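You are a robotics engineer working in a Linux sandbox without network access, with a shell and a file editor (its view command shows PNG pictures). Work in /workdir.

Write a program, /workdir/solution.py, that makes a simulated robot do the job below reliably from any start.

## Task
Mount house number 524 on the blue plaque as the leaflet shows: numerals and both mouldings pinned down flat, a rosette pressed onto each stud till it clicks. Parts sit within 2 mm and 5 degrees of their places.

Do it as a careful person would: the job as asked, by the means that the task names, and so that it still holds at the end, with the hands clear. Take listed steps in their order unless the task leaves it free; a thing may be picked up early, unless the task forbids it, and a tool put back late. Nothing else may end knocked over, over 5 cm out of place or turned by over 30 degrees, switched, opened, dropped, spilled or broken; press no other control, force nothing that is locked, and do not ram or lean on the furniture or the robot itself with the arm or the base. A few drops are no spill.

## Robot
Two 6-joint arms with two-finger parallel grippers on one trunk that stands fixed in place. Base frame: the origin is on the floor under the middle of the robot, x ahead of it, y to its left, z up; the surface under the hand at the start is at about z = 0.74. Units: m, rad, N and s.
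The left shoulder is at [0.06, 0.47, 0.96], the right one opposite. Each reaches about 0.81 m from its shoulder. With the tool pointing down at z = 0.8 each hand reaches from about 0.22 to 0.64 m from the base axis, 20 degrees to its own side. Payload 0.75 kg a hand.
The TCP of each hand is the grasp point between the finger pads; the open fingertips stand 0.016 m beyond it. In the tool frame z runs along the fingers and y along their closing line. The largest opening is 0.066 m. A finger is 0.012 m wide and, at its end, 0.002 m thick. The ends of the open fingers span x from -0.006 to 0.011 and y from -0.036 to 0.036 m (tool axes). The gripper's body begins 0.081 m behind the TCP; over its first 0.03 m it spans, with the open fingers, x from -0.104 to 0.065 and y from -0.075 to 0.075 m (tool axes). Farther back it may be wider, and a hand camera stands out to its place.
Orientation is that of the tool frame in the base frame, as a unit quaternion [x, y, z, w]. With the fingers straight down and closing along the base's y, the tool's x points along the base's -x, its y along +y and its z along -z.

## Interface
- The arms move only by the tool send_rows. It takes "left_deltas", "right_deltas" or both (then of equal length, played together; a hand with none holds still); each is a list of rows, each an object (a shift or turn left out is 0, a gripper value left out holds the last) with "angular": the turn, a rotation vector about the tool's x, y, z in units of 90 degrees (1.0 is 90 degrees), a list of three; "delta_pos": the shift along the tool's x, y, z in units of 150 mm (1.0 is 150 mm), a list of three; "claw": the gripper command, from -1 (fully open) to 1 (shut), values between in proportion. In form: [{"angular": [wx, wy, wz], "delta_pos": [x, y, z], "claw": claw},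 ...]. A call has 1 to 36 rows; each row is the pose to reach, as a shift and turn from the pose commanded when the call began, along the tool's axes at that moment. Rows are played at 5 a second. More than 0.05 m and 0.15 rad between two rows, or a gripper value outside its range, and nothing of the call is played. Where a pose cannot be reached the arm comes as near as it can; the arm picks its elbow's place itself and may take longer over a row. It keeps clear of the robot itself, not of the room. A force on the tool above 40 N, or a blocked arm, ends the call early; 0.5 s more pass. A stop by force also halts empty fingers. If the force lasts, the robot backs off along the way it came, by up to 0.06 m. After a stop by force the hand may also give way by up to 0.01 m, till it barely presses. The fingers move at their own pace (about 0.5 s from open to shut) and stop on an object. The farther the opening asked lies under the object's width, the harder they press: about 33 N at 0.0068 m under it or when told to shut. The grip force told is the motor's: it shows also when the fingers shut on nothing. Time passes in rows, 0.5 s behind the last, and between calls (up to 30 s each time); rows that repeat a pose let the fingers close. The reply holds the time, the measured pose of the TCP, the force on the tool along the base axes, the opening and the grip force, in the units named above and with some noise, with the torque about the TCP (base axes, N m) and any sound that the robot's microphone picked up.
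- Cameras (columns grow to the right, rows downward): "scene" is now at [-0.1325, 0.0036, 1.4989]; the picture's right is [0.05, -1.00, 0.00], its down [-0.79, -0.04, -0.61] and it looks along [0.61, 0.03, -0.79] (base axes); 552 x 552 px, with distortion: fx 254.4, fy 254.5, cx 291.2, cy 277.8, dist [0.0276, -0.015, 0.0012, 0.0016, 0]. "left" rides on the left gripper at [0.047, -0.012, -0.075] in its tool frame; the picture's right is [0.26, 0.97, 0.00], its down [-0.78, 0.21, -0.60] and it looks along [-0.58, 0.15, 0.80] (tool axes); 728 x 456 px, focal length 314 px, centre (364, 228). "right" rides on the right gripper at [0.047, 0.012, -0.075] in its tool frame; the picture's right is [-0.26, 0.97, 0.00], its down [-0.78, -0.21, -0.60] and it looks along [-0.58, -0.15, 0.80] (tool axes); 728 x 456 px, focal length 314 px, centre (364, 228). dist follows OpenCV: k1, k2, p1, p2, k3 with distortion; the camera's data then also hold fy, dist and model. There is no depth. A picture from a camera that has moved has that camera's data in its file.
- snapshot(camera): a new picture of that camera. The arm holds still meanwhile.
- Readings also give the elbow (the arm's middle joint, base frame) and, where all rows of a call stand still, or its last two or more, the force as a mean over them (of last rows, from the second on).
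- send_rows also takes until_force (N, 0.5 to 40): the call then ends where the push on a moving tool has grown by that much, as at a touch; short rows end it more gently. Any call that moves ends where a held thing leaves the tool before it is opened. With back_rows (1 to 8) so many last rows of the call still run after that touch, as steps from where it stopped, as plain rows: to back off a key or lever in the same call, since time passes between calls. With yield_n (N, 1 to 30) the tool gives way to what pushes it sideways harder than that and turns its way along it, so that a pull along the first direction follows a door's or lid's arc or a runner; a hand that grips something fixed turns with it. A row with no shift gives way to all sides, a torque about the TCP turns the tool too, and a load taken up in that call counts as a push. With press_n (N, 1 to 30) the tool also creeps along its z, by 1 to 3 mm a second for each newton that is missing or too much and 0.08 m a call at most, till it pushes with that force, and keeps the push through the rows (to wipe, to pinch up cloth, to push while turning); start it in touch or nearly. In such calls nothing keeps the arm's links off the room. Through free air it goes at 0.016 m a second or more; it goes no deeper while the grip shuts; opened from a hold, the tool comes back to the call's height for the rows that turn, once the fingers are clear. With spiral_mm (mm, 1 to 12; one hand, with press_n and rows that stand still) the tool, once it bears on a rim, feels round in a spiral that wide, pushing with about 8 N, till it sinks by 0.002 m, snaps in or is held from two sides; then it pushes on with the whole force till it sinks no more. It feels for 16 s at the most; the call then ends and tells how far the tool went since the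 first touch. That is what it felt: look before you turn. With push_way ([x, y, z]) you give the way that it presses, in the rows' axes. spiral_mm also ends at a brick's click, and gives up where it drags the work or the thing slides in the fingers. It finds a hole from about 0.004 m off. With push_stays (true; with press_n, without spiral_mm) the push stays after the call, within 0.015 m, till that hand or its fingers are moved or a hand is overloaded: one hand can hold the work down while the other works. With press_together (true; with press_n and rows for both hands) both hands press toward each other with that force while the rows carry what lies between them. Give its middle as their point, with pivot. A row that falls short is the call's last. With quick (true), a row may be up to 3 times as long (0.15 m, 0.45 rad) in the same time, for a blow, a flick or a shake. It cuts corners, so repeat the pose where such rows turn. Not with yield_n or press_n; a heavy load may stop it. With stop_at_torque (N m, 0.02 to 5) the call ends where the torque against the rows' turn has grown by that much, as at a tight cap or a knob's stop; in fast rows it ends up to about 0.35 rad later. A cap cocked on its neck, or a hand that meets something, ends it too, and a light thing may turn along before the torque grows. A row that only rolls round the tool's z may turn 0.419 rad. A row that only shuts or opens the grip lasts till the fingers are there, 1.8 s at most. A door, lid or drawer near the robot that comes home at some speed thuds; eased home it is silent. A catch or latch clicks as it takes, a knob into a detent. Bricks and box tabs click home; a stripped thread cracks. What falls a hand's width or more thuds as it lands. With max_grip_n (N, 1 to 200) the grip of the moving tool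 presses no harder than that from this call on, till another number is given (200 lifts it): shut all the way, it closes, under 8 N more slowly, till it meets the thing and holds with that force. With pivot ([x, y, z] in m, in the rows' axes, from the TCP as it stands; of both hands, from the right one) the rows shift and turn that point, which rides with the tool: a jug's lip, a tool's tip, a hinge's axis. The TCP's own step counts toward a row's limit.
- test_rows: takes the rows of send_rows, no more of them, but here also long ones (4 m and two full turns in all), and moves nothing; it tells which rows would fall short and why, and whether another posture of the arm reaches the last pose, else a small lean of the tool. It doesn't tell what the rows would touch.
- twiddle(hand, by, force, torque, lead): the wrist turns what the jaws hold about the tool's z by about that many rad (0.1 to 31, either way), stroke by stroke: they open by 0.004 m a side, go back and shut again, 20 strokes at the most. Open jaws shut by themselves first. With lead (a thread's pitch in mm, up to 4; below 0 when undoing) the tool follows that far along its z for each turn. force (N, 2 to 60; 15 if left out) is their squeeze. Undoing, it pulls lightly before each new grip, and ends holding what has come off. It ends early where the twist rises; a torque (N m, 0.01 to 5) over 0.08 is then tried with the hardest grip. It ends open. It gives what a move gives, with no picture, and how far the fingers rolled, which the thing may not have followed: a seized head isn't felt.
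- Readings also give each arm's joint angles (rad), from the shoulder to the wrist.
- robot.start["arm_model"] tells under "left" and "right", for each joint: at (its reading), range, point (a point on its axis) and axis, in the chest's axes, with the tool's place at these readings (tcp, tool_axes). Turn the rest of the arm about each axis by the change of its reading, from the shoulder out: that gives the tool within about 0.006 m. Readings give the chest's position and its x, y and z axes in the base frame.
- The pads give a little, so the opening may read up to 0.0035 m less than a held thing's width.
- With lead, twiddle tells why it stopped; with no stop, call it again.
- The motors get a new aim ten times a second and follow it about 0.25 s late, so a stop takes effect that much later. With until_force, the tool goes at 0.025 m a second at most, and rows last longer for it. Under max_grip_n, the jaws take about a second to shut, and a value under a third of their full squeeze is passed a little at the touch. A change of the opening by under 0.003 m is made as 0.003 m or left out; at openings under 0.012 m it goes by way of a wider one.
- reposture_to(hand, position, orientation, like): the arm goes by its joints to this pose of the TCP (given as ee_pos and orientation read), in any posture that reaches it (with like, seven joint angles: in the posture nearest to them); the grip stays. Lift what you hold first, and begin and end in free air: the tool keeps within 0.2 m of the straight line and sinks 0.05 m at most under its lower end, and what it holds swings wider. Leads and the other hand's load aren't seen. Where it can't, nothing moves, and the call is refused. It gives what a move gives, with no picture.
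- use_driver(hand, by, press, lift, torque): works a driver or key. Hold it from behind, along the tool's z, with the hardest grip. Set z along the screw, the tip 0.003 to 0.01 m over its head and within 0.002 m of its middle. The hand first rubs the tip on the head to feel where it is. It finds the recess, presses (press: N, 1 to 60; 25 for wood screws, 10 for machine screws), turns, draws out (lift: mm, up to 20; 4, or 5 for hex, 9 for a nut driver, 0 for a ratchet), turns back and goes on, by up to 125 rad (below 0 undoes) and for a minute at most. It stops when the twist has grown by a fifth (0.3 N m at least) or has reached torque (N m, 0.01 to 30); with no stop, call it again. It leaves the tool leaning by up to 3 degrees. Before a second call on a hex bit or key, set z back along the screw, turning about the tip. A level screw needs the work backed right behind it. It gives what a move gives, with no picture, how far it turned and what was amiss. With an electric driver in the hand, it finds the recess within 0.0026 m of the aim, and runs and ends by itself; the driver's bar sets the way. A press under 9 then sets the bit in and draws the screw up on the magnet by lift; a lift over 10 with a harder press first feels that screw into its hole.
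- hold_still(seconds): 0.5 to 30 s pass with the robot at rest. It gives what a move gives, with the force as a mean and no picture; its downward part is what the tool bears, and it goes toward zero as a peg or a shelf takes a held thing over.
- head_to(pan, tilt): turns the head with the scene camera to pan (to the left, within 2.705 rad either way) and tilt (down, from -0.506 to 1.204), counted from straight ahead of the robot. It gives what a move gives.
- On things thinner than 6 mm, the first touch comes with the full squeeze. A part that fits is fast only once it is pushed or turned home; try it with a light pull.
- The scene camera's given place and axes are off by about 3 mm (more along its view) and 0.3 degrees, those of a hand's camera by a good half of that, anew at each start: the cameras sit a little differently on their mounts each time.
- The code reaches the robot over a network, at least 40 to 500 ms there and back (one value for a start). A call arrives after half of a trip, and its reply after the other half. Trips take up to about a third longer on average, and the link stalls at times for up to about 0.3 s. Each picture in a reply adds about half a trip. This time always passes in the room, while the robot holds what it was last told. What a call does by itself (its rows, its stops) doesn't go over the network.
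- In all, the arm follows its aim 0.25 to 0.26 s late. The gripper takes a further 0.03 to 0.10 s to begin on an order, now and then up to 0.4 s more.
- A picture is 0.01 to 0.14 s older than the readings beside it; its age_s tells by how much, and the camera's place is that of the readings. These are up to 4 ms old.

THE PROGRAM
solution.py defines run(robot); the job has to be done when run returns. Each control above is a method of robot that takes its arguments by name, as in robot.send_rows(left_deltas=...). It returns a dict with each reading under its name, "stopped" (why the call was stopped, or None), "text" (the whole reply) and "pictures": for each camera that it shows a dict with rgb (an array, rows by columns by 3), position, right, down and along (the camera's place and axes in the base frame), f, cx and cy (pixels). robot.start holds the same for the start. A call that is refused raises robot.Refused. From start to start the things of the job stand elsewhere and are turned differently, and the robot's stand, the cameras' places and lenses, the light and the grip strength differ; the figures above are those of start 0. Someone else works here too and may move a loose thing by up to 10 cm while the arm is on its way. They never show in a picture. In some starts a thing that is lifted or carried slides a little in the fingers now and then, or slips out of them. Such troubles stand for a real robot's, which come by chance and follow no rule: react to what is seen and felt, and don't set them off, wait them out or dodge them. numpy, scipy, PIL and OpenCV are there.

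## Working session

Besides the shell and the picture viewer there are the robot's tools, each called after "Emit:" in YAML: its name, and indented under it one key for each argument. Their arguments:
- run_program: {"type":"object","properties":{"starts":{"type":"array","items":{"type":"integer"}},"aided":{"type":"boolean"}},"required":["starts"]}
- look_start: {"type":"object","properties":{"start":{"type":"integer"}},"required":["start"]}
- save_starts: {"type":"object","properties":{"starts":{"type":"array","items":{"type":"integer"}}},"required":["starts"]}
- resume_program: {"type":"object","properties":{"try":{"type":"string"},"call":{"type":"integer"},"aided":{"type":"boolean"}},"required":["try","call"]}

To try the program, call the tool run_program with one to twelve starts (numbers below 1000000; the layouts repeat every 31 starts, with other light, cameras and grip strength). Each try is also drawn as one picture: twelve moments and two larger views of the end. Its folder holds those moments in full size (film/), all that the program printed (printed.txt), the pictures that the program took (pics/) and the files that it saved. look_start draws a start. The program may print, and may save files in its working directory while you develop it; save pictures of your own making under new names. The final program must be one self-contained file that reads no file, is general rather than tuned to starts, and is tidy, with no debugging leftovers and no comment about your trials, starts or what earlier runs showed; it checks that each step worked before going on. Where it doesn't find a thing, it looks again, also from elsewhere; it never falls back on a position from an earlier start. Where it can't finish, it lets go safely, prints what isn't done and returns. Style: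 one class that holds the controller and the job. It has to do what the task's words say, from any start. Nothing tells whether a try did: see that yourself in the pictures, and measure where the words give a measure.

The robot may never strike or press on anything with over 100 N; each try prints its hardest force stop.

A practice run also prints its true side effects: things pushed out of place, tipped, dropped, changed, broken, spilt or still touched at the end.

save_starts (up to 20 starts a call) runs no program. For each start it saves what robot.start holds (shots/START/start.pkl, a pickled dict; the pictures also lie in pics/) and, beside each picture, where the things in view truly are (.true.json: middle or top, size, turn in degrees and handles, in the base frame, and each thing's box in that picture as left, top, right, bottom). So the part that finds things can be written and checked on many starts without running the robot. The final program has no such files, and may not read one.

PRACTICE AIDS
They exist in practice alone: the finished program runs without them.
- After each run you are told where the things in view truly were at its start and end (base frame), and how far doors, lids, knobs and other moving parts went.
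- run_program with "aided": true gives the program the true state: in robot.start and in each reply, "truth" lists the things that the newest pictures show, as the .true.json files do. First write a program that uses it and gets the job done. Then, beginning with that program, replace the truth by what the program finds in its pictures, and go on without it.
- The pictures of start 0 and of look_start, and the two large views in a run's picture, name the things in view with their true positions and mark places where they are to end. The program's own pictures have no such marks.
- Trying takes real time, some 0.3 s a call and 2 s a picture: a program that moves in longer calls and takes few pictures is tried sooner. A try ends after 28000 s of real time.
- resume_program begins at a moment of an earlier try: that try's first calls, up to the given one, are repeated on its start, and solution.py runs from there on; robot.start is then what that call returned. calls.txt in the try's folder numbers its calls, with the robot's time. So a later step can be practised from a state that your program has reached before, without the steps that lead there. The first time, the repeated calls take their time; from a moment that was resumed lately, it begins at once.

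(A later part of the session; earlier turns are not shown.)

```bash
cd /workdir; sed -n 1,420p src/d_job.py
```

```text
    # ------------------------------------------------------------------ drawing the plaque within reach

    def clearance_map(self, extra):
        """A function that tells how far points on the table lie from the trays, the robot's base and a further spot."""
        cell, corner = 5 * MM, np.array([0.0, -0.9])
        free = np.zeros((361, 201), np.uint8)
        free[:, int(TABLE_FREE[0] / cell):int(TABLE_FREE[1] / cell)] = 1
        things = [carry(frame, at_height(TRAYS[hand].outline, 0))[:, :2] for hand, frame in self.trays.items()]
        for outline in things + [extra]:
            cv2.fillConvexPoly(free, cv2.convexHull(np.round((outline - corner) / cell).astype(np.int32)), 0)
        distance = (cv2.distanceTransform(free, cv2.DIST_L2, 3) - cv2.distanceTransform(1 - free, cv2.DIST_L2, 3)) * cell
        return lambda points: self.sample(distance, (points[..., :2] - corner) / cell)

    @staticmethod
    def dragged(plaques, studs, shifts):
        """Where plaques end when each is drawn by a stud, about which it is free to turn."""
        places, yaws = carry(plaques, studs[:, None])[:, 0], heading(plaques)
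        bearing, radius = np.arctan2(studs[:, 1], studs[:, 0]), np.linalg.norm(studs, axis=1)
        for _ in range(12):
            across = np.cos(yaws + bearing) * shifts[:, 1] - np.sin(yaws + bearing) * shifts[:, 0]
            yaws = yaws + across / 12 * radius / (radius ** 2 + DRAG_RADIUS ** 2)
        return flat(*(places + shifts).T, yaws) @ flat(*(-studs).T, 0)

    @staticmethod
    def poking(arm, point, lean=None):
        """Tool pose that faces away from the shoulder with the fingertips at a point, leaning as little as it can."""
        away = (point - arm.shoulder)[:2]
        if lean is None:
            lean = np.arcsin(np.clip((np.linalg.norm(away) - 0.565) / 0.216, 0, 0.65))
        return pointing(point, np.arctan2(away[1], away[0]), lean)

    def strokes(self, plaques, clearance):
        """All strokes that may follow some poses of the plaque: whence, arm, stud, shift, outcome and cost; or None."""
        arms, studs = [arm for arm in self.arms.values() if not arm.load], self.uncovered(STUDS)
        shifts = np.vstack([at_height(circle(length), 0) for length in (0.04, 0.08, 0.12, 0.17, 0.23)])
        whence, arm, stud, shift = np.indices((len(plaques), len(arms), len(studs), len(shifts))).reshape(4, -1)
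        start = carry(plaques, studs)[whence, stud]
        ends = np.array([start, start + shifts[shift]])
        reach = np.linalg.norm((ends - np.array([each.shoulder for each in arms])[arm])[..., :2], axis=2)
        off_base = ends[..., 0] - TABLE_FREE[0]
        able = (reach.max(0) < 0.64) & (reach.min(0) > 0.36) & (off_base[0] > 0.04) & (off_base[1] > 0.055)
        if not able.any():
            return None
        whence, arm, stud, shift = whence[able], arm[able], studs[stud[able]], shifts[shift[able]]
        cost = 1 + 3 * np.linalg.norm(shift, axis=1) + (np.maximum(reach.max(0)[able] - 0.57, 0) / 0.06) ** 2
        margin = np.minimum(clearance(carry(plaques, RIM)).min(1), 0.02)[whence]
        for share in (0.25, 0.5, 0.75, 1):
            outcome = self.dragged(plaques[whence], stud, share * shift)
            cost += (np.maximum(margin - clearance(carry(outcome, RIM)).min(1), 0) / 0.012) ** 2
        cost += (np.maximum(TABLE_FREE[0] + 0.055 - carry(outcome, studs)[..., 0].min(1), 0) / 0.008) ** 2
        return whence, [arms[i] for i in arm], stud, shift, outcome, cost

    def placing_strain(self, step, plaques, tools):
        """Strain of placing a part, for each pose of the plaque, each tool pose on the part and each way round."""
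        seats = step.seat @ flat(0, 0, 0, step.part.turns)
        return self.strain(step.arm, plaques[:, None, None] @ (seats @ tools[:, None]))

    def hardship(self, step, picking, plaques):
        """For poses of the plaque: the strain of a step, given that of its grips at picking, and that of the steps soon after."""
        def least(later, picking=None):
            count = later.part.usual.sum() // len(later.part.turns)
            extra = 0 if picking is None else picking.reshape(-1, count).min(0) - picking.min()
            return (self.placing_strain(later, plaques, later.part.grips[:count]).min(2) + extra).min(1)

        rest = [np.minimum(least(later), 4) for later in self.steps
                if later is not step and not later.done and later.part.hand == step.part.hand]
        return np.minimum(least(step, picking), 8 + 20 * self.distance(step.arm, plaques @ step.seat)), sum(rest)

    def plan_stroke(self, step, lying, picking):
        """The first of up to two strokes that ease the coming steps most, or None if the plaque lies well enough."""
        plaques = self.plaque()[None]
        now, later = self.hardship(step, picking, plaques)
        if now[0] < 1.2 or not len(self.uncovered(STUDS)):
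            return None
        clearance = self.clearance_map(carry(lying, step.part.body)[:, :2])
        best, choice, spent, firsts = (2 * now + later)[0] - 0.3, None, np.zeros(1), None
        for _ in range(2):
            strokes = self.strokes(plaques, clearance)
            if not strokes:
                break
            whence, arms, studs, shifts, plaques, cost = strokes
            firsts = [firsts[i] for i in whence] if firsts else list(zip(arms, studs, shifts))
            now, later = self.hardship(step, picking, plaques)
            spent = spent[whence] + cost
            total = spent + 2 * now + later
            if total.min() < best:
                best, choice = total.min(), firsts[total.argmin()]
            keep = np.argsort(total)[:30]
            plaques, spent, firsts = plaques[keep], spent[keep], [firsts[i] for i in keep]
        return choice

    def drag(self, arm, stud, shift):
        """Draws the plaque over the table by a stud."""
        self.calibrate(arm)
        start = carry(self.plaque(), stud)
        lean = max(np.arccos(-self.poking(arm, point)[2, 2]) for point in (start, start + shift))

        def at(height, share=0.0):
            return self.poking(arm, carry(self.plaque(), stud) + share * shift + (0, 0, height + 5 * MM * np.sin(lean)), lean)

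        self.travel(arm, at(0.035))
        if not self.sight_plaque(self.look(arm.hand)):
            self.find_plaque(arm)
            if np.linalg.norm(carry(self.plaque(), stud) - start) > 0.01:
                return
            self.travel(arm, at(0.035))
        self.move(arm, at(0.014), stride=0.004, ease=True, learn=True, opening=0.028)
        self.creep(arm, at(-2 * MM), learn=False)
        self.sink_to(arm, at(1 * MM))
        if self.push(arm) > TOUCH:
            self.relax(arm)
        self.set_fingers(arm, 0)
        before = self.true_tool(arm)
        try:
            if abs(self.gap(arm) - STUD_WIDTH) > 2 * MM:
                raise RuntimeError("the stud was missed")
            count = int(np.ceil(np.linalg.norm(shift) / 0.02))
            self.move(arm, *[at(-3 * MM, share) for share in np.arange(1, count + 1) / count], stride=0.008)
            self.relax(arm)
        finally:
            went = (carry(self.true_tool(arm), TIP) - carry(before, TIP)) * (1, 1, 0)
            self.reset_plaque(self.dragged(self.plaque()[None], stud[None], went[None])[0], 0.006, 0.08)
        self.set_fingers(arm, 0.028)
        self.find_plaque(arm)

    # ------------------------------------------------------------------ finding and taking a part

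    def refine(self, view, part, frame, spread, reaches=(14, 10, 7, 5, 3, 2, 2)):
        """Fits a part that lies at about a pose; the result's spread serves as that of the next look."""
        found = self.fit([(view, part.shape, np.eye(4))], inverse(view.camera) @ frame, spread, reaches)
        if part.other_shape and found.support < (0.8 if part is MOULDING else 0.55):
            other = self.fit([(view, part.other_shape, np.eye(4))], inverse(view.camera) @ frame, spread, reaches)
            found = other if other.support > found.support + 0.15 else found
        found.spread = np.linalg.inv(np.linalg.inv(spread) + found.info / 6) + doubt(0.7, 0.25)
        return found

    def is_on_plaque(self, frame):
        return np.all(np.abs(carry(inverse(self.plaque()), frame[:3, 3])[:2]) < BOARD.max(0))

    def is_spoken_for(self, part, frame):
        """Whether a part fitted at a pose is rather the hanger or a mounted part. An unlike part may lie on top of that."""
        middle = carry(inverse(self.plaque()) @ frame, np.array([0, 0, part.body[:, 2].min() / 2]))
        taken = [(step.seat[:3, 3], step.part.shape.outline, np.inf if step.part is part else 1 * MM)
                 for step in self.steps if step.done and step.part.shape.colour is part.shape.colour]
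        return any(np.all(np.abs(middle - top)[:2] < np.abs(outline).max(0) + 8 * MM) and middle[2] < top[2] + above
                   for top, outline, above in taken + [(HANGER, circle(0.008), np.inf)])

    def is_orange(self, view, part, found):
        """Whether most of what lies within a fitted outline is too red to be gold."""
        pixels = self.project(view, found.seen, 0.6 * part.body + 0.4 * part.body.mean(0))[None]
        red, green, blue = np.log(self.sample(view.rgb, pixels)[self.sample(view.free, pixels) > 0] + 12).T
        return 2 * (red - green > 0.33 * np.maximum(red - blue, 0.3)).sum() > len(red)

    def marks_shown(self, view, part, found):
        """How well the marks on a part's underside bear out a fitted pose; below 0 if they should show and do not."""
        if inverse(found.seen)[2, 3] > part.body[:, 2].min():
            view = self.without(view, (found.seen, part.body))
        fits = [self.fit([(view, mark, np.eye(4))], found.seen, doubt((1, 0.7, 0.7), 0.01), (5, 3, 2)) for mark in part.marks]
        return min(sum(each.count - 0.25 * each.shown for each in fits) / 15, 1)

    def pins_stand_up(self, view, found):
        """Whether a moulding that is fitted with its back upwards shows the grey spot of a pin on its gold."""
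        rgb, free, places = self.top_view(view, found.seen @ pose((0, 0, -THICK - 2 * MM)), (0.135, 0.012), 0.5 * MM)
        level = lustre(cv2.GaussianBlur(rgb, (0, 0), 1.5)) * free
        around = np.maximum(ndimage.grey_closing(level, (15, 1)), ndimage.grey_closing(level, (1, 25)))
        near_pin = np.all(np.abs(np.abs(places) - (0.095, 0, 0)) < (0.015, 2.2 * MM, 1), axis=2)
        return found.frame[2, 2] < -0.7 and (free & near_pin & (level < np.minimum(around - 0.35, 0.45))).sum() >= 10

    def find_ends(self, view, frame, spread, *reaches, any_depth=False):
        """The pose of a moulding, slid along itself to where its ends show best. Its known length can tell its depth."""
        def best(*ends):
            return max(fits, key=lambda found: found.support + 0.025 * np.minimum(found.sides[list(ends)], 5).sum()).frame

        fits = [self.refine(view, MOULDING, frame @ pose((x * MM, 0, 0)), spread, *reaches) for x in (0, -13, 13, -26, 26)]
        if any_depth:
            eye, ends = view.camera[:3, 3], np.array([carry(best(end), BAR_ENDS[end]) for end in (0, 1)])
            middle = eye + (ends.mean(0) - eye) * np.ptp(BAR_ENDS) / np.linalg.norm(ends[1] - ends[0])
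            fits.append(self.refine(view, MOULDING, pose(middle, best(0, 1)[:3, :3]), spread, *reaches))
        return best(0, 1)

    def recognise(self, view, part, frame, spread, *reaches, attitudes=None):
        """Fits a part that may have fallen, in each of its attitudes; returns the one that the picture bears out best."""
        middle, fits = pose((0, 0, part.body[:, 2].min() / 2)), []
        if part is MOULDING and not attitudes:
            frame = self.find_ends(view, frame, spread, *reaches, any_depth=True)
        for turn in attitudes or part.attitudes:
            change = middle @ pose(turn=np.multiply(turn, DEG)) @ inverse(middle)
            back = adjoint(inverse(change))
            found = self.refine(view, part, frame @ change, back @ spread @ back.T, *reaches)
            marks = 1 if part is MOULDING and self.pins_stand_up(view, found) else self.marks_shown(view, part, found)
            found.rank, found.change = found.support + 0.5 * marks + 0.06 * (found.frame[2, 2] - np.any(turn)), change
            fits.append(found)
        return max(fits, key=lambda found: found.rank)

    def tilted_matches(self, view, part, frame):
        """The best matches of a numeral's face or back, at any tilt, near a pose."""
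        planes = [flat(*frame[:3, 3], yaw) @ pose(turn=(0, tilt, 0)) for tilt in np.array([0, 22, 44, 90, 140, 160, 180]) * DEG
                  for yaw in np.linspace(0, 2 * np.pi, 1 + round(12 * np.sin(tilt)), endpoint=False)]
        ray, matches = unit(view.camera[:3, 3] - frame[:3, 3]), []
        for plane in planes:
            if abs(plane[:3, 2] @ ray) > 0.35:
                score, match = self.search(view, plane, (0.065, 0.065), part.shape, 2.5 * MM, np.arange(0, 360, 9) * DEG)[0]
                matches.append((score, match @ pose((0, 0, THICK * (plane[:3, 2] @ ray < 0)))))
        return [match for score, match in sorted(matches, key=lambda entry: -entry[0])[:5] if score > 0.5]

    def spot(self, view, step, middle, half):
        """A step's part around a place in a view, or None. Of several, it is the fallen one or the one hardest to reach."""
        part, fallen = step.part, step.fallen
        is_solid = part.shape.solid is not None
        radius = np.linalg.norm(part.shape.outline, axis=1).max()
        yaws = np.arange(0, 2 * np.pi / len(part.turns), 4 * MM / radius)
        plane = pose((*middle[:2], (TABLE + 16 * MM if fallen else part.rest) - 4 * MM * is_solid))
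        finds = []
        for score, frame in self.search(view, plane, (half, half), part.shape, 2 * MM, yaws, 7):
            ray = unit(view.camera[:3, 3] - frame[:3, 3])
            higher = pose(ray / ray[2] * (FACE - TRAY_FLOOR)) @ frame
            frame = raised(higher if self.is_on_plaque(higher) else frame, 4 * MM * is_solid)
            unlikely = score < (0.4 if fallen else 0.5) or frame[0, 3] > TABLE_FREE[1] + 0.07
            if unlikely or self.is_spoken_for(part, raised(frame, 0.02 * fallen)):
                continue
            for guess in self.tilted_matches(view, part, frame) if fallen and not is_solid else [frame]:
                depth = np.r_[ray @ guess[:3, :3], 0, 0, 0] * 8 * MM
                askew = 5 if fallen else (0.5, 0.5, 2) if is_solid else (3, 3, 4)
                spread = doubt((4, 4, 1), 12 if part.snaps and self.is_on_plaque(guess) else askew) + np.outer(depth, depth)
                found = (self.recognise if fallen else self.refine)(view, part, guess, spread, (8, 6, 4, 3, 2, 2))
                found.rank = found.support + (0.15 * (found.sides.min() >= 2) if fallen and part is not MOULDING else score)
                if fallen and is_solid and step.last_seen is not None:
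                    away = np.linalg.norm((carry(found.frame, part.body) - step.last_seen)[:, :2], axis=1).min()
                    found.rank -= min(3 * away, 0.5)
                mistaken = self.is_spoken_for(part, found.frame) or (is_solid and self.is_orange(view, part, found))
                if found.support > 0.6 and not mistaken:
                    finds.append(found)
        best = max(finds, key=lambda found: found.rank, default=None)
        if fallen or not is_solid:
            return best
        slack = 0.4 if part is MOULDING else 0.25
        rivals = [found for found in finds if min(found.support - 1.1, found.rank - best.rank) > -slack]
        return max(rivals, key=lambda found: self.distance(view.arm, found.frame), default=best)

    def locate(self, step):
        """Looks for a step's part: first where it was last seen and in its tray, then all over the table with both hands."""
        home = self.arms[step.part.hand]
        x, y = np.meshgrid(np.arange(0.24, 0.78, 0.03), np.arange(-0.69, 0.7, 0.03))
        places = np.c_[x.ravel(), y.ravel(), np.full(x.size, step.part.rest)]
        in_tray = np.all(np.abs(carry(inverse(self.trays[home.hand]), places))[:, :2] < TRAYS[home.hand].outline[2], axis=1)
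        worth = 1.0 * (places[:, 1] * np.sign(home.shoulder[1]) > -0.3) + 0.1 + 20 * in_tray
        if step.last_seen is not None:
            worth += 100 * np.exp(-(np.linalg.norm((places - step.last_seen)[:, :2], axis=1) / 0.07) ** 2)
        for attempt in range(16):
            arm = self.partner(home) if attempt // 4 % 2 and attempt > 5 else home
            step.fallen |= attempt >= 3
            self.calibrate(arm)
            yaws = np.array([-25, 0, 25] if attempt < 3 else range(0, 360, 45)) * DEG
            self.travel(arm, self.vantage(arm, places, worth, (0.16, 0.19, 0.13)[attempt % 3], yaws))
            view = self.look(arm.hand)
            found = self.spot(view, step, carry(view.camera, np.array([0, -0.03, 0.28])), 0.28)
            if found:
                return found
            worth *= 1 - 0.85 * self.clarity(self.without_fingers(view, FULL_OPEN - 0.016), view.camera[None], places)[0]
        raise RuntimeError("the part is not to be found")

    def picking_strain(self, arm, part, lying):
        """Strain of each grip on a part at a pose; more if it is unusual, needs a handover, spans a rim or has missed."""
        tools = lying @ part.grips
        strain = self.strain(arm, tools) + 1.5 * ~part.usual + 5 * ~part.from_above
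        for frame, outline in [(self.plaque(), BOARD)] + [(self.trays[hand], TRAYS[hand].outline) for hand in TRAYS]:
            local = inverse(frame) @ tools
            beyond = (np.abs(carry(local, TIP)[:, :2]) - outline.max(0)) / 0.022
            strain += 4 * (beyond.max(1) < 1.5) * (np.exp(-beyond ** 2) * np.abs(local[:, :2, 1])).sum(1)
        for missed in self.missed_grips:
            apart = np.linalg.norm(carry(tools, TIP) - carry(missed, TIP), axis=1)
            strain += 2.5 * ((apart < 0.012) & (np.abs(tools[:, :3, 1] @ missed[:3, 1]) > 0.9))
        return strain

    def choose_arms(self, step, lying):
        """Settles which arm is to place a part; returns the arm that is to take it and its grips' strain for placing it."""
        part = step.part
        options = [(self.picking_strain(arm, part, lying), arm) for arm in self.arms.values()]
        strain, taker = min(options, key=lambda option: option[0].min() + 3 * (option[1].hand != part.hand))
        if not np.isfinite(strain.min()):
            raise RuntimeError("the part lies out of reach")
        direct = part.from_above[strain.argmin()]
        step.arm = taker if direct else self.partner(taker)
        return taker, strain[part.from_above] if direct else np.zeros(part.from_above.sum())

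    def choose_grip(self, arm, step, lying):
        """The number of the grip that is easiest both for taking and for placing a part; after setbacks, another easy one."""
        part = step.part
        cost = self.picking_strain(arm, part, lying)
        if arm is step.arm:
            cost += np.where(part.from_above, self.placing_strain(step, self.plaque()[None], part.grips)[0].min(1), np.inf)
        else:
            for number in np.flatnonzero(np.isfinite(cost)):
                cost[number] += self.crowding(part, part.grips[number], part.widths[number]).min()
        cost += 0.3 * step.setbacks * np.random.default_rng(step.setbacks).random(len(cost))
        for best in np.argsort(cost)[:np.isfinite(cost).sum()]:
            if all(self.posture(arm, raised(lying @ part.grips[best], height)) is not None for height in (0, 0.06)):
                return best
        raise RuntimeError("no grip reaches both the part and its place")

    def peek(self, arm, part, lying, grip):
        """A pose over a part, turned as for gripping it, from which all of it shows."""
        back, height = (grid.ravel() for grid in np.meshgrid(np.arange(0, 0.17, 0.015), (0.035, 0.06, 0.09)))
        tool = lying @ grip
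        along = unit(tool[:2, 0])
        tools = flat(back * along[0], back * along[1], height, 0) @ tool
        shown = (self.clarity(self.blank_view(arm), tools @ arm.mount, carry(lying, 1.15 * part.body)) > 0).mean(1)
        order = np.argsort(back + 2 * height - 2 * shown + 0.02 * self.strain(arm, tools))
        return next((tools[i] for i in order if self.posture(arm, tools[i]) is not None), raised(tool, 0.035))

    @staticmethod
    def levelled(frame):
        """A measured pose, set level if it is nearly so."""
        return flat(*frame[:3, 3], heading(frame)) if frame[2, 2] > np.cos(4 * DEG) else frame

    def pick(self, arm, step, found, leeway):
        """Closes in on a part, looking twice more, takes it and lifts it. If it lies far otherwise than thought, returns how."""
        part, rough = step.part, found
        choice = self.choose_grip(arm, step, self.levelled(rough.frame))
        grip, width = part.grips[choice], part.widths[choice]
        self.travel(arm, self.peek(arm, part, self.levelled(rough.frame), grip))
        view = self.look(arm.hand)
        found = (self.recognise if step.fallen else self.refine)(view, part, rough.frame, rough.spread + doubt(2, 0.4))
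        if found.support < 0.7 or found.sides.min() < 2:
            found = self.spot(view, step, rough.frame[:3, 3], 0.16)
            if not found or (found.sides[:2].min() if step.setbacks < 2 else found.sides[:2].max()) < 2:
                raise RuntimeError("the part is no longer where it was")
        found.frame = max(found.frame @ flat(0, 0, 0, part.turns), key=lambda frame: (frame * rough.frame)[:3, :3].sum())
        if np.linalg.norm(twist(inverse(rough.frame) @ found.frame) * [1, 1, 1, 0.07, 0.07, 0.07]) > leeway:
            return found
        step.last_seen = found.frame[:3, 3]

        def above(height):
            tool = self.levelled(found.frame) @ grip
            return pose(height * unit((0, 0, 1) - tool[2, 1] * tool[:3, 1])) @ tool

        self.move(arm, above(0.034), stride=0.012)
        self.move(arm, above(0.02), stride=0.003, ease=True, learn=True)
        found = self.refine(self.look(arm.hand), part, found.frame, found.spread)
        if found.support < 0.6:
            raise RuntimeError("the part is no longer where it was")
        lying = self.levelled(found.frame)
        for margin in (part.margins[int(self.is_on_plaque(lying))], 5 * MM):
            self.move(arm, above(0), stride=0.003, ease=True, learn=True, opening=width + margin)
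            self.sink_to(arm, above(0))
            if self.true_tool(arm)[2, 3] < above(3.5 * MM)[2, 3]:
                break
            self.move(arm, raised(self.true_tool(arm), 4 * MM), ease=True, opening=width + 5 * MM)
        self.take_hold(arm, part, lying, choice)
        self.rise(arm)
        view = self.look(arm.hand)
        if part is MOULDING and abs(self.gap(arm) - width) < 3 * MM:
            self.correct_roll(view)
        self.check_load(view)
        return None

    def correct_roll(self, view):
        """Settles which side of a held moulding is up, by its pins and by the fingers' gap: it is wider than it is thick."""
        arm, load = view.arm, view.arm.load
        rolled = (self.gap(arm) < 10.4 * MM) != (load.width < 10.4 * MM)
        turns = MOULDING.attitudes[int(rolled)::2]
        found = self.recognise(view, MOULDING, self.true_tool(arm) @ load.held, doubt((3, 1, 1), 1), attitudes=turns)
        if found.support < 0.3 and not rolled:
            return
        load.held = load.taken = load.held @ found.change
        load.width, load.from_above = self.gap(arm), load.held[2, 2] < -0.7

    def take_hold(self, arm, part, frame, choice):
        """Shuts the fingers on a part at a pose and checks that they have it."""
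        grip, width = part.grips[choice], part.widths[choice]
        self.set_fingers(arm, 0)
        if abs(self.gap(arm) - width) > 3.5 * MM:
            self.missed_grips.append(frame @ grip)
            raise RuntimeError("the grip missed the part")
        miss = twist(inverse(self.true_tool(arm)) @ frame @ grip) * [1, 0, 1, 0, 1, 0]
        held = nudged(np.eye(4), miss) @ inverse(grip)
        arm.load = SimpleNamespace(part=part, width=width, from_above=part.from_above[choice], held=held, taken=held,
                                   berth=self.true_tool(arm), unseen=0, setbacks=0)

    def check_load(self, view):
        """Measures how the part sits in the fingers; it may have slid between the pads."""
        arm = view.arm
        load, part = arm.load, arm.load.part
        if self.gap(arm) < load.width / 2:
            raise RuntimeError("the part has slipped out of the fingers")

        def attempt(start, millimetres, degrees):
            spread = doubt(millimetres, degrees, inverse(start) @ pose(TIP - (0, 0, 3 * MM)))
            return self.refine(view, part, self.true_tool(arm, view.q) @ start, spread)

        def merit(found):
            return found.support + 0.15 * (found.sides[:2].max() >= 2)

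        found = attempt(load.taken, *part.loose)
        if merit(found) < 0.95:
            starts = [pose(TIP + (x * MM, 0, z * MM), (0, turn * DEG, 0)) @ pose(-TIP) @ load.taken
                      for x, z in ((0, 0), (-6, 0), (6, 0), (0, 4), (0, -4)) for turn in (0, -7, 7, -16, 16)]
            slid = max((attempt(start, *part.loose) for start in starts), key=merit)
            if slid.support > 0.55 and merit(slid) > merit(found) + 0.1:
                found, load.taken = slid, arm.mount @ slid.seen
        if found.support > 0.45:
            load.held, load.unseen = arm.mount @ (self.centre(view, found) if part is MOULDING else found).seen, 0
            return
        load.unseen += 1
        if load.unseen >= 3:
            raise RuntimeError("the part cannot be made out in the fingers")

    def centre(self, view, found):
        """Fits a held moulding anew: midway between the pads, and without its near wall, which mirrors what is round it."""
        mount, taken = view.arm.mount, view.arm.load.taken
        centred = pose((0, -carry(taken, np.array([0, 0, -THICK / 2]))[1], 0)) @ taken
        view = self.without(view, (inverse(mount), NEAR_WALL * (1, np.sign(mount[1, 3]), 1)))
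        spread = doubt((0.6, 0.05, 2), MOULDING.loose[1], inverse(centred) @ pose(TIP))
        return self.fit([(view, MOULDING.shape, np.eye(4))], inverse(mount) @ centred, spread, (5, 3, 2), start=found.seen)

    # ------------------------------------------------------------------ turning a fallen part up, from hand to hand

    @staticmethod
    def crowding(part, holding, held_width):
        """For each grip on a part, a cost that grows as its hand nears the one that holds the part; infinite if they touch."""
```

```bash
cd /workdir; sed -n 421,812p src/d_job.py
```

```text
        def balls(tool, opening):
            fingers = [(FINGER_BALLS + (0, opening / 2, 0, 0)) * (1, side, 1, 1) for side in (1, -1)]
            middles, radii = np.hsplit(np.vstack([*fingers, PALM_BALLS]), [3])
            return carry(tool, middles), radii

        theirs, their_radii = balls(holding, held_width + 5 * MM)
        others = [balls(grip, width + part.margins[1]) for grip, width in zip(part.grips, part.widths)]
        room = np.array([(np.linalg.norm(ours[:, None] - theirs, axis=2) - radii - their_radii.T).min()
                         for ours, radii in others])
        return np.where(part.from_above & (room > 0), np.exp(1 - room / (5 * MM)), np.inf)

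    def plan_handover(self, giver, step):
        """The pose in which a held part is best offered to the other hand, and the number of that hand's grip on it."""
        part, holding = step.part, inverse(giver.load.held)
        cost = self.placing_strain(step, self.plaque()[None], part.grips)[0].min(1) + 1.5 * ~part.usual
        cost += self.crowding(part, holding, giver.load.width)
        numbers = np.flatnonzero(np.isfinite(cost))
        turns = np.array([pose(turn=turn) for turn in Rotation.random(3000, random_state=step.setbacks).as_matrix()])
        offers = np.vstack([pose((x, y, z)) @ turns for x in (0.34, 0.42) for y in (-0.06, 0, 0.06) for z in (0.89, 0.96)])
        body = carry(offers, part.body[[part.body[:, 0].argmin(), part.body[:, 0].argmax()]])
        clear = np.all(body[..., ::2] > (0.28, CRUISE + 0.03), (1, 2))
        giving = np.where(clear, self.strain_aloft(giver, offers @ holding), np.inf)
        keep = np.argsort(giving)[:2500]
        tools = offers[keep, None] @ part.grips[numbers]
        total = giving[keep, None] + cost[numbers] + self.strain_aloft(step.arm, tools)
        for best in np.argsort(total, axis=None)[:min(np.isfinite(total).sum(), 200)]:
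            offer, number = offers[keep[best // len(numbers)]], numbers[best % len(numbers)]
            if all(self.posture(arm, offer @ tool @ pose((0, 0, -back))) is not None
                   for arm, tool in ((giver, holding), (step.arm, part.grips[number])) for back in (-0.02, STAND_OFF + 0.01)):
                return offer, number
        raise RuntimeError("the hands cannot meet round the part")

    def free_spot(self, arm, tool):
        """A tool pose that lays the load down, shifted and turned to where the table is bare and the arm at ease."""
        grid = np.meshgrid(np.arange(0.3, 0.6, 0.03), np.arange(-0.6, 0.6, 0.03), 0, np.arange(0, 360, 30) * DEG)
        tools = flat(*(axis.ravel() for axis in grid)) @ flat(*-tool[:2, 3], 0, 0) @ tool
        room = self.clearance_map(carry(self.plaque(), RIM)[:, :2])(carry(tools @ arm.load.held, arm.load.part.body)).min(1)
        return tools[np.argmin(self.strain(arm, tools) + 100 * np.maximum(0.04 - room, 0))]

    def hand_over(self, giver, step):
        """Passes a part to the other hand, which takes it by its face and so can set it in."""
        part, taker = step.part, step.arm
        for _ in range(3):
            stroke = self.plan_stroke(step, giver.load.berth @ giver.load.held, np.zeros(part.from_above.sum()))
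            if stroke is None:
                break
            self.drag(*stroke)
        offer, choice = self.plan_handover(giver, step)
        grip = part.grips[choice]
        for arm in (giver, taker):
            self.park(arm)
        giver.aloft = True
        self.glide(giver, offer @ inverse(giver.load.held))
        self.check_load(self.look(giver.hand))
        frame, spread, seen = self.true_tool(giver) @ giver.load.held, doubt(6, 1.5), False
        taker.aloft = True
        self.glide(taker, frame @ grip @ pose((0, 0, -STAND_OFF)))
        for back in (0.04, 0.022, 0):
            view = self.look(taker.hand)
            starts = [frame] + [pose(shift) @ frame for shift in np.r_[np.eye(3), -np.eye(3)] * 6 * MM if not seen]
            found = max((self.refine(view, part, start, spread) for start in starts), key=lambda found: found.support)
            if found.support > 0.5:
                frame, spread, seen = found.frame, found.spread, True
            if not (seen or back):
                raise RuntimeError("the offered part cannot be made out")
            self.glide(taker, frame @ grip @ pose((0, 0, -back)), 0.008, ease=True, opening=part.widths[choice] + part.margins[1])
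        self.take_hold(taker, part, frame, choice)
        taker.load.berth = self.free_spot(taker, flat(0, 0, part.rest - 4 * MM, 0) @ inverse(taker.load.held))
        opening, giver.load = giver.load.width + 10 * MM, None
        self.set_fingers(giver, opening)
        self.park(giver)
        self.check_load(self.look(taker.hand))

    # ------------------------------------------------------------------ setting a part in

    def holding_at(self, arm, seat, height, offset=(0, 0), yaw=0.0):
        """The tool's pose that has its load so high above a seat on the plaque."""
        return self.plaque() @ seat @ flat(*offset, height, yaw) @ inverse(arm.load.held)

    def pin_heights(self, seat, part, frame):
        """How far the pins of a part at a pose stand above where they are when it is seated."""
        return (carry(inverse(self.plaque() @ seat) @ frame, part.pins) - part.pins)[:, 2]

    def load_height(self, arm, seat):
        return self.pin_heights(seat, arm.load.part, self.true_tool(arm) @ arm.load.held)

    def watch(self, arm, seat=None):
        """Measures the load in the fingers and the plaque under it; tells whether the plaque was seen."""
        view = self.look(arm.hand)
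        self.check_load(view)
        seen = self.sight_plaque(view)
        if seen and seat is not None and arm.load.part is MOULDING and self.load_height(arm, seat).mean() > 6.5 * MM:
            self.measure_standing(view)
        return seen

    def lower(self, arm, seat, offset, *aims):
        """Lowers the load to one height over its seat after the other, till it stands on something; returns its height."""
        for aim in aims:
            self.creep(arm, self.holding_at(arm, seat, aim, offset), learn=False)
            height = self.load_height(arm, seat).mean()
            if height > aim + 3 * MM:
                break
        return height

    def wiggle(self, arm, seat, offset, height):
        """Turns and shifts a part that stands on its pins to and fro under a light push, so that they find their holes."""
        pins = arm.load.part.pins
        line = (pins[1] - pins[0])[:2]
        phases = np.linspace(0, 1, 25)[1:]
        self.move(arm, *[self.holding_at(arm, seat, height, offset + 2 * MM * np.sin(2 * np.pi * phase) * unit(line),
                                         5 * MM / np.linalg.norm(line) * np.sin(6 * np.pi * phase)) for phase in phases], force=5)

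    def measure_standing(self, view):
        """Only one end of a held moulding shows. Standing on both pins it is level, which tells how far it has slid."""
        load = view.arm.load
        frame = self.true_tool(view.arm, view.q) @ load.held
        level = raised(frame @ pose(turn=(0, frame[2, 0], 0)), FACE - load.part.pins[0, 2] - frame[2, 3])
        spread = doubt((8, 0.5, 0.2), (0.3, 0.05, 0.4))
        found = self.refine(view, MOULDING, self.find_ends(view, level, spread), spread)
        if found.support > 0.6 and found.sides[:2].max() >= 2:
            load.taken = load.held = view.arm.mount @ found.seen

    def slip_on(self, arm, seat, offset):
        """Lowers a rosette over its stud; tells whether it went on or stayed standing on the stud's head."""
        for aim in (4 * MM, 1.5 * MM):
            self.creep(arm, self.holding_at(arm, seat, aim, offset), learn=False)
            place = (inverse(self.plaque() @ seat) @ self.true_tool(arm) @ arm.load.held)[:3, 3]
            if place[2] < 3.5 * MM:
                break
            if place[2] > 5 * MM and np.linalg.norm(place[:2] - offset) > 1.9 * MM:
                return False
        self.follow(arm, [self.joints(arm)], force=5)
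        return self.load_height(arm, seat).max() < 4.3 * MM

    def pin_in(self, arm, seat, offset):
        """Lowers a part's pins into their holes, feeling round if it stands on them; tells whether they went in.

        A part that lies deep in the hand stays some way up, since the fingertips come to stand on the plaque.
        """
        height = self.lower(arm, seat, offset, 8.5 * MM, 4 * MM, -2 * MM)
        if height > 2.5 * MM:
            self.wiggle(arm, seat, offset, height)
            self.lower(arm, seat, offset, 4 * MM, -2 * MM)
        self.loosen_plaque(1.5 * MM, 0.4 * DEG)
        self.watch(arm, seat)
        heights, fingertips = self.load_height(arm, seat), carry(self.true_tool(arm), BLADE)[:, 2].min()
        return heights.max() < 4.5 * MM or (heights.mean() < 6.5 * MM and fingertips < FACE + 1.5 * MM)

    def engage(self, arm, seat):
        """Brings the load from above its seat into it, with a new aim for each attempt."""
        part = arm.load.part
        for offset in FEELERS:
            self.move(arm, self.holding_at(arm, seat, part.entry + 0.016), stride=0.004, ease=True, learn=True)
            self.creep(arm, self.holding_at(arm, seat, part.entry + 5 * MM, offset))
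            self.watch(arm)
            if (self.slip_on(arm, seat, offset) or self.snapped) if part.snaps else self.pin_in(arm, seat, offset):
                return
            self.move(arm, raised(self.true_tool(arm), 0.02), stride=0.004, ease=True)
            self.loosen_plaque(1.5 * MM, 0.4 * DEG)
            self.watch(arm)
        raise RuntimeError("the part did not find its place")

    def place(self, arm, step):
        """Carries the load to its place, sets it in and lets go."""
        for attempt in range(3):
            strain = self.placing_strain(step, self.plaque()[None], inverse(arm.load.held)[None])[0, 0]
            seat = step.seat @ flat(0, 0, 0, step.part.turns[strain.argmin()])
            if self.posture(arm, self.holding_at(arm, seat, 0)) is None:
                self.put_down(arm, step)
                raise RuntimeError("its place is out of reach")
            self.travel(arm, self.holding_at(arm, seat, 0.048))
            before = self.plaque()
            if self.watch(arm) or attempt == 2:
                break
            self.find_plaque(arm)
            if np.linalg.norm((self.plaque() - before)[:2, 3]) < 4 * MM:
                self.travel(arm, self.holding_at(arm, seat, 0.048))
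                break
        step.delivered, step.last_seen = True, carry(self.plaque(), step.seat[:3, 3])
        self.engage(arm, seat)
        self.let_go(arm)

    def let_go(self, arm):
        self.relax(arm)
        opening, arm.load = arm.load.width + arm.load.part.margins[1], None
        self.set_fingers(arm, opening)
        self.loosen_plaque(2 * MM, 0.5 * DEG)
        self.rise(arm)

    def put_down(self, arm, step):
        """Sets the load back where it was taken or, if the hand cannot get there, on the bare table."""
        goal = arm.load.berth
        if any(self.posture(arm, raised(goal, height)) is None for height in (0, 0.03, 0.06)):
            goal = self.free_spot(arm, goal)
        self.travel(arm, raised(goal, 0.028))
        self.creep(arm, raised(goal, 0.014))
        self.creep(arm, raised(goal, 0.002), learn=False)
        self.note_fall(step, (goal @ arm.load.held)[:3, 3])
        self.let_go(arm)

    def press(self, arm, step):
        """Presses a rosette with the shut fingertips till it snaps. Tells whether it sat on its stud, and so was pressed."""
        def at(height):
            return self.poking(arm, carry(self.plaque(), step.seat[:3, 3]) + (0, 0, height))

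        self.travel(arm, at(0.045))
        view = self.look(arm.hand)
        self.sight_plaque(view)
        resting = raised(self.plaque() @ step.seat, 2 * MM)
        found = self.refine(view, ROSETTE, resting, doubt((0.7, 0.7, 3), ROSETTE.rocking))
        if found.support < 0.4 or found.frame[2, 3] > resting[2, 3] + 3.5 * MM:
            return False
        self.set_fingers(arm, 0)
        self.move(arm, at(0.014), stride=0.004, ease=True, learn=True)
        self.creep(arm, at(2 * MM), learn=False)
        for force in range(11, 27, 3):
            if not self.snapped and self.push(arm) < FIRM:
                self.follow(arm, [self.joints(arm)], force=force)
        self.relax(arm)
        self.loosen_plaque(2 * MM, 0.5 * DEG)
        self.rise(arm)
        return True

    def judge(self, view, step):
        """A step's part at its place in a view (None if it does not show there), and whether it is seated."""
        part, seat = step.part, self.plaque() @ step.seat
        fit = self.recognise if step.fallen and part is MOULDING else self.refine
        found = fit(view, part, seat, doubt((0.7, 0.7, 3), part.rocking))
        if found.support < 0.65 or found.count < 30:
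            return None, False
        spots = part.pins * (1, 1, 0)
        misses = carry(inverse(seat) @ found.frame, spots) - spots
        return found, np.all(np.abs(misses) < np.array([2.0, 2.0, 2.0 if part.snaps else 3.0]) * MM)

    def inspect(self, arm, step):
        """Judges a step's place from close by, looking again from elsewhere unless the part is plainly seated."""
        found = None
        for height in (0.07, 0.1, 0.085):
            points = carry(self.plaque() @ step.seat, step.part.body[::2])
            around = carry(self.plaque(), np.vstack([RINGS, RIM]))
            worth = np.r_[np.full(len(points), 3 / len(points)), np.full(len(around), 1 / len(around))]
            yaws = heading(self.true_tool(arm) @ FINGERS_DOWN) + np.array([-30, 0, 30]) * DEG * (1 + 2 * (height > 0.07))
            self.travel(arm, self.vantage(arm, np.vstack([points, around]), worth, height, yaws))
            view = self.look(arm.hand)
            if not self.sight_plaque(self.without(view, (inverse(view.camera) @ self.plaque() @ step.seat, step.part.body))):
                self.find_plaque(arm)
                continue
            view.camera = self.true_tool(arm, view.q) @ arm.mount
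            found, seated = self.judge(view, step)
            if seated or (found and height > 0.07):
                return found, seated
        return found, False

    # ------------------------------------------------------------------ the job

    def fetch(self, step):
        """Finds a step's part, draws the plaque within reach if need be, and takes the part; returns the arm that has it."""
        step.fallen |= step.delivered and step.found is None
        found, step.found, step.delivered, self.snapped = step.found, None, False, False
        for leeway in (0.02, 0.03, 0.05, 0.08):
            found = found or self.locate(step)
            if found.support > 0.9:
                step.last_seen = found.frame[:3, 3]
            for _ in range(5):
                taker, picking = self.choose_arms(step, self.levelled(found.frame))
                stroke = self.plan_stroke(step, self.levelled(found.frame), picking)
                if stroke is None:
                    break
                riding = inverse(self.plaque()) @ found.frame if self.is_on_plaque(found.frame) else None
                self.drag(*stroke)
                found.frame = found.frame if riding is None else self.plaque() @ riding
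            for arm in (step.arm, taker):
                self.calibrate(arm)
            found = self.pick(taker, step, found, leeway)
            if taker.load:
                return taker
        raise RuntimeError("the part does not lie still")

    def note_fall(self, step, place):
        """From now on, this part and its like are looked for near a place and in any attitude."""
        for like in self.steps:
            if like.part is step.part:
                like.fallen, like.last_seen = True, place

    def recover(self, step):
        """After a failed check: frees and lifts the hands, and lays down a part that has failed to go in again and again."""
        busy = [arm for arm in self.arms.values() if arm.load or not arm.parked]
        for arm in busy:
            if arm.load and self.gap(arm) < arm.load.width / 2:
                arm.load = None
                self.note_fall(step, self.true_tool(arm)[:3, 3])
            elif step.part.snaps and self.snapped:
                arm.load = None
            self.relax(arm)
            if not arm.load and self.gap(arm) < FULL_OPEN - 0.005:
                self.set_fingers(arm, self.gap(arm) + 0.012)
        self.loosen_plaque(3 * MM, 1 * DEG)
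        for arm in sorted(busy, key=lambda arm: arm.load is not None):
            self.rise(arm)
            if arm.load:
                arm.load.setbacks += 1
                if arm.load.setbacks >= 2:
                    self.put_down(arm, step)

    def secure(self, step):
        """Tells whether a part that was set in is seated. A rosette is first pressed till it clicks, or three times over."""
        for _ in range(3):
            if step.part.snaps and not self.snapped and not self.press(step.arm, step):
                return False
            step.found, seated = self.inspect(step.arm, step)
            if not (step.part.snaps and step.found):
                break
            if self.snapped:
                return True
        return seated

    def mount(self, step):
        """Does one step of the leaflet and checks it. After trouble it begins anew, unless the part is at its place by then."""
        troubled = False
        for step.setbacks in range(12):
            try:
                if troubled:
                    self.recover(step)
                holder = next((arm for arm in self.arms.values() if arm.load), None)
                if holder or not (troubled and step.delivered and self.inspect(step.arm, step)[0]):
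                    holder = holder or self.fetch(step)
                    step.arm = holder if holder.load.from_above else self.partner(holder)
                    if step.arm is not holder:
                        self.hand_over(holder, step)
                    self.place(step.arm, step)
                if self.secure(step):
                    step.done = True
                    print(f"{step.name}: mounted")
                    return
                print(f"{step.name}: not seated; trying again")
                troubled = False
            except self.troubles as trouble:
                print(f"{step.name}: {trouble}; trying again")
                troubled = True
        raise RuntimeError(f"the {step.name} could not be mounted")

    def next_step(self):
        """The leaflet's next step, or None. Of like parts, whose order is free, it is the one farthest from the arm."""
        waiting = [step for step in self.steps if not step.done]
        return max((step for step in waiting if step.part is waiting[0].part), default=None,
                   key=lambda step: self.distance(step.arm, self.plaque() @ step.seat))

    def review(self):
        """Looks the finished plaque over, and marks as not done what has come loose since it was mounted."""
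        arm = self.steps[-1].arm
        view = self.view_plaque(arm, self.plaque(), 0.12)
        seen = self.sight_plaque(view)
        for step in [step for step in self.steps if not (seen and self.judge(view, step)[1])]:
            step.found, seated = self.inspect(arm, step)
            step.done = seated or bool(step.part.snaps and step.found)
            if step.done and not seated:
                self.snapped = False
                self.press(step.arm, step)

    def finish(self, step):
        """Lays down what is still held and takes both hands away, with a second round for what fails in the first."""
        for arm in 2 * list(self.arms.values()):
            try:
                self.recover(step)
                if arm.load:
                    self.put_down(arm, step)
                self.park(arm)
            except self.troubles as trouble:
                print(f"The {arm.hand} hand could not be cleared: {trouble}")

    def work(self):
        step = self.steps[0]
        try:
            for arm in self.arms.values():
                self.calibrate_mount(arm)
            self.calibrate(self.arms["left"], self.survey())
            for _ in range(3):
                while self.next_step():
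                    step = self.next_step()
                    self.mount(step)
                self.review()
                if not self.next_step():
                    break
        except self.troubles as trouble:
            print(f"Stopped: {trouble}")
        self.finish(step)
        missing = [step.name for step in self.steps if not step.done]
        print("Not done: " + ", ".join(missing) if missing else "House number 524 is mounted.")


def run(robot):
    Mounter(robot).work()
```

```bash
cd /workdir; grep -n "lower left" runs/051_start115/notes.txt | head -30; wc -l runs/051_start115/notes.txt
```

```text
182: 238 ===== lower left rosette t 448.3
211: 291 >> lower left rosette: not seated; trying again 
216: 299 >> lower left rosette: out of reach; trying again 
221: 306 >> lower left rosette: out of reach; trying again 
227: 315 >> lower left rosette: out of reach; trying again 
234: 326 >> lower left rosette: out of reach; trying again 
266: 369 >> lower left rosette: mounted 
337 runs/051_start115/notes.txt
```

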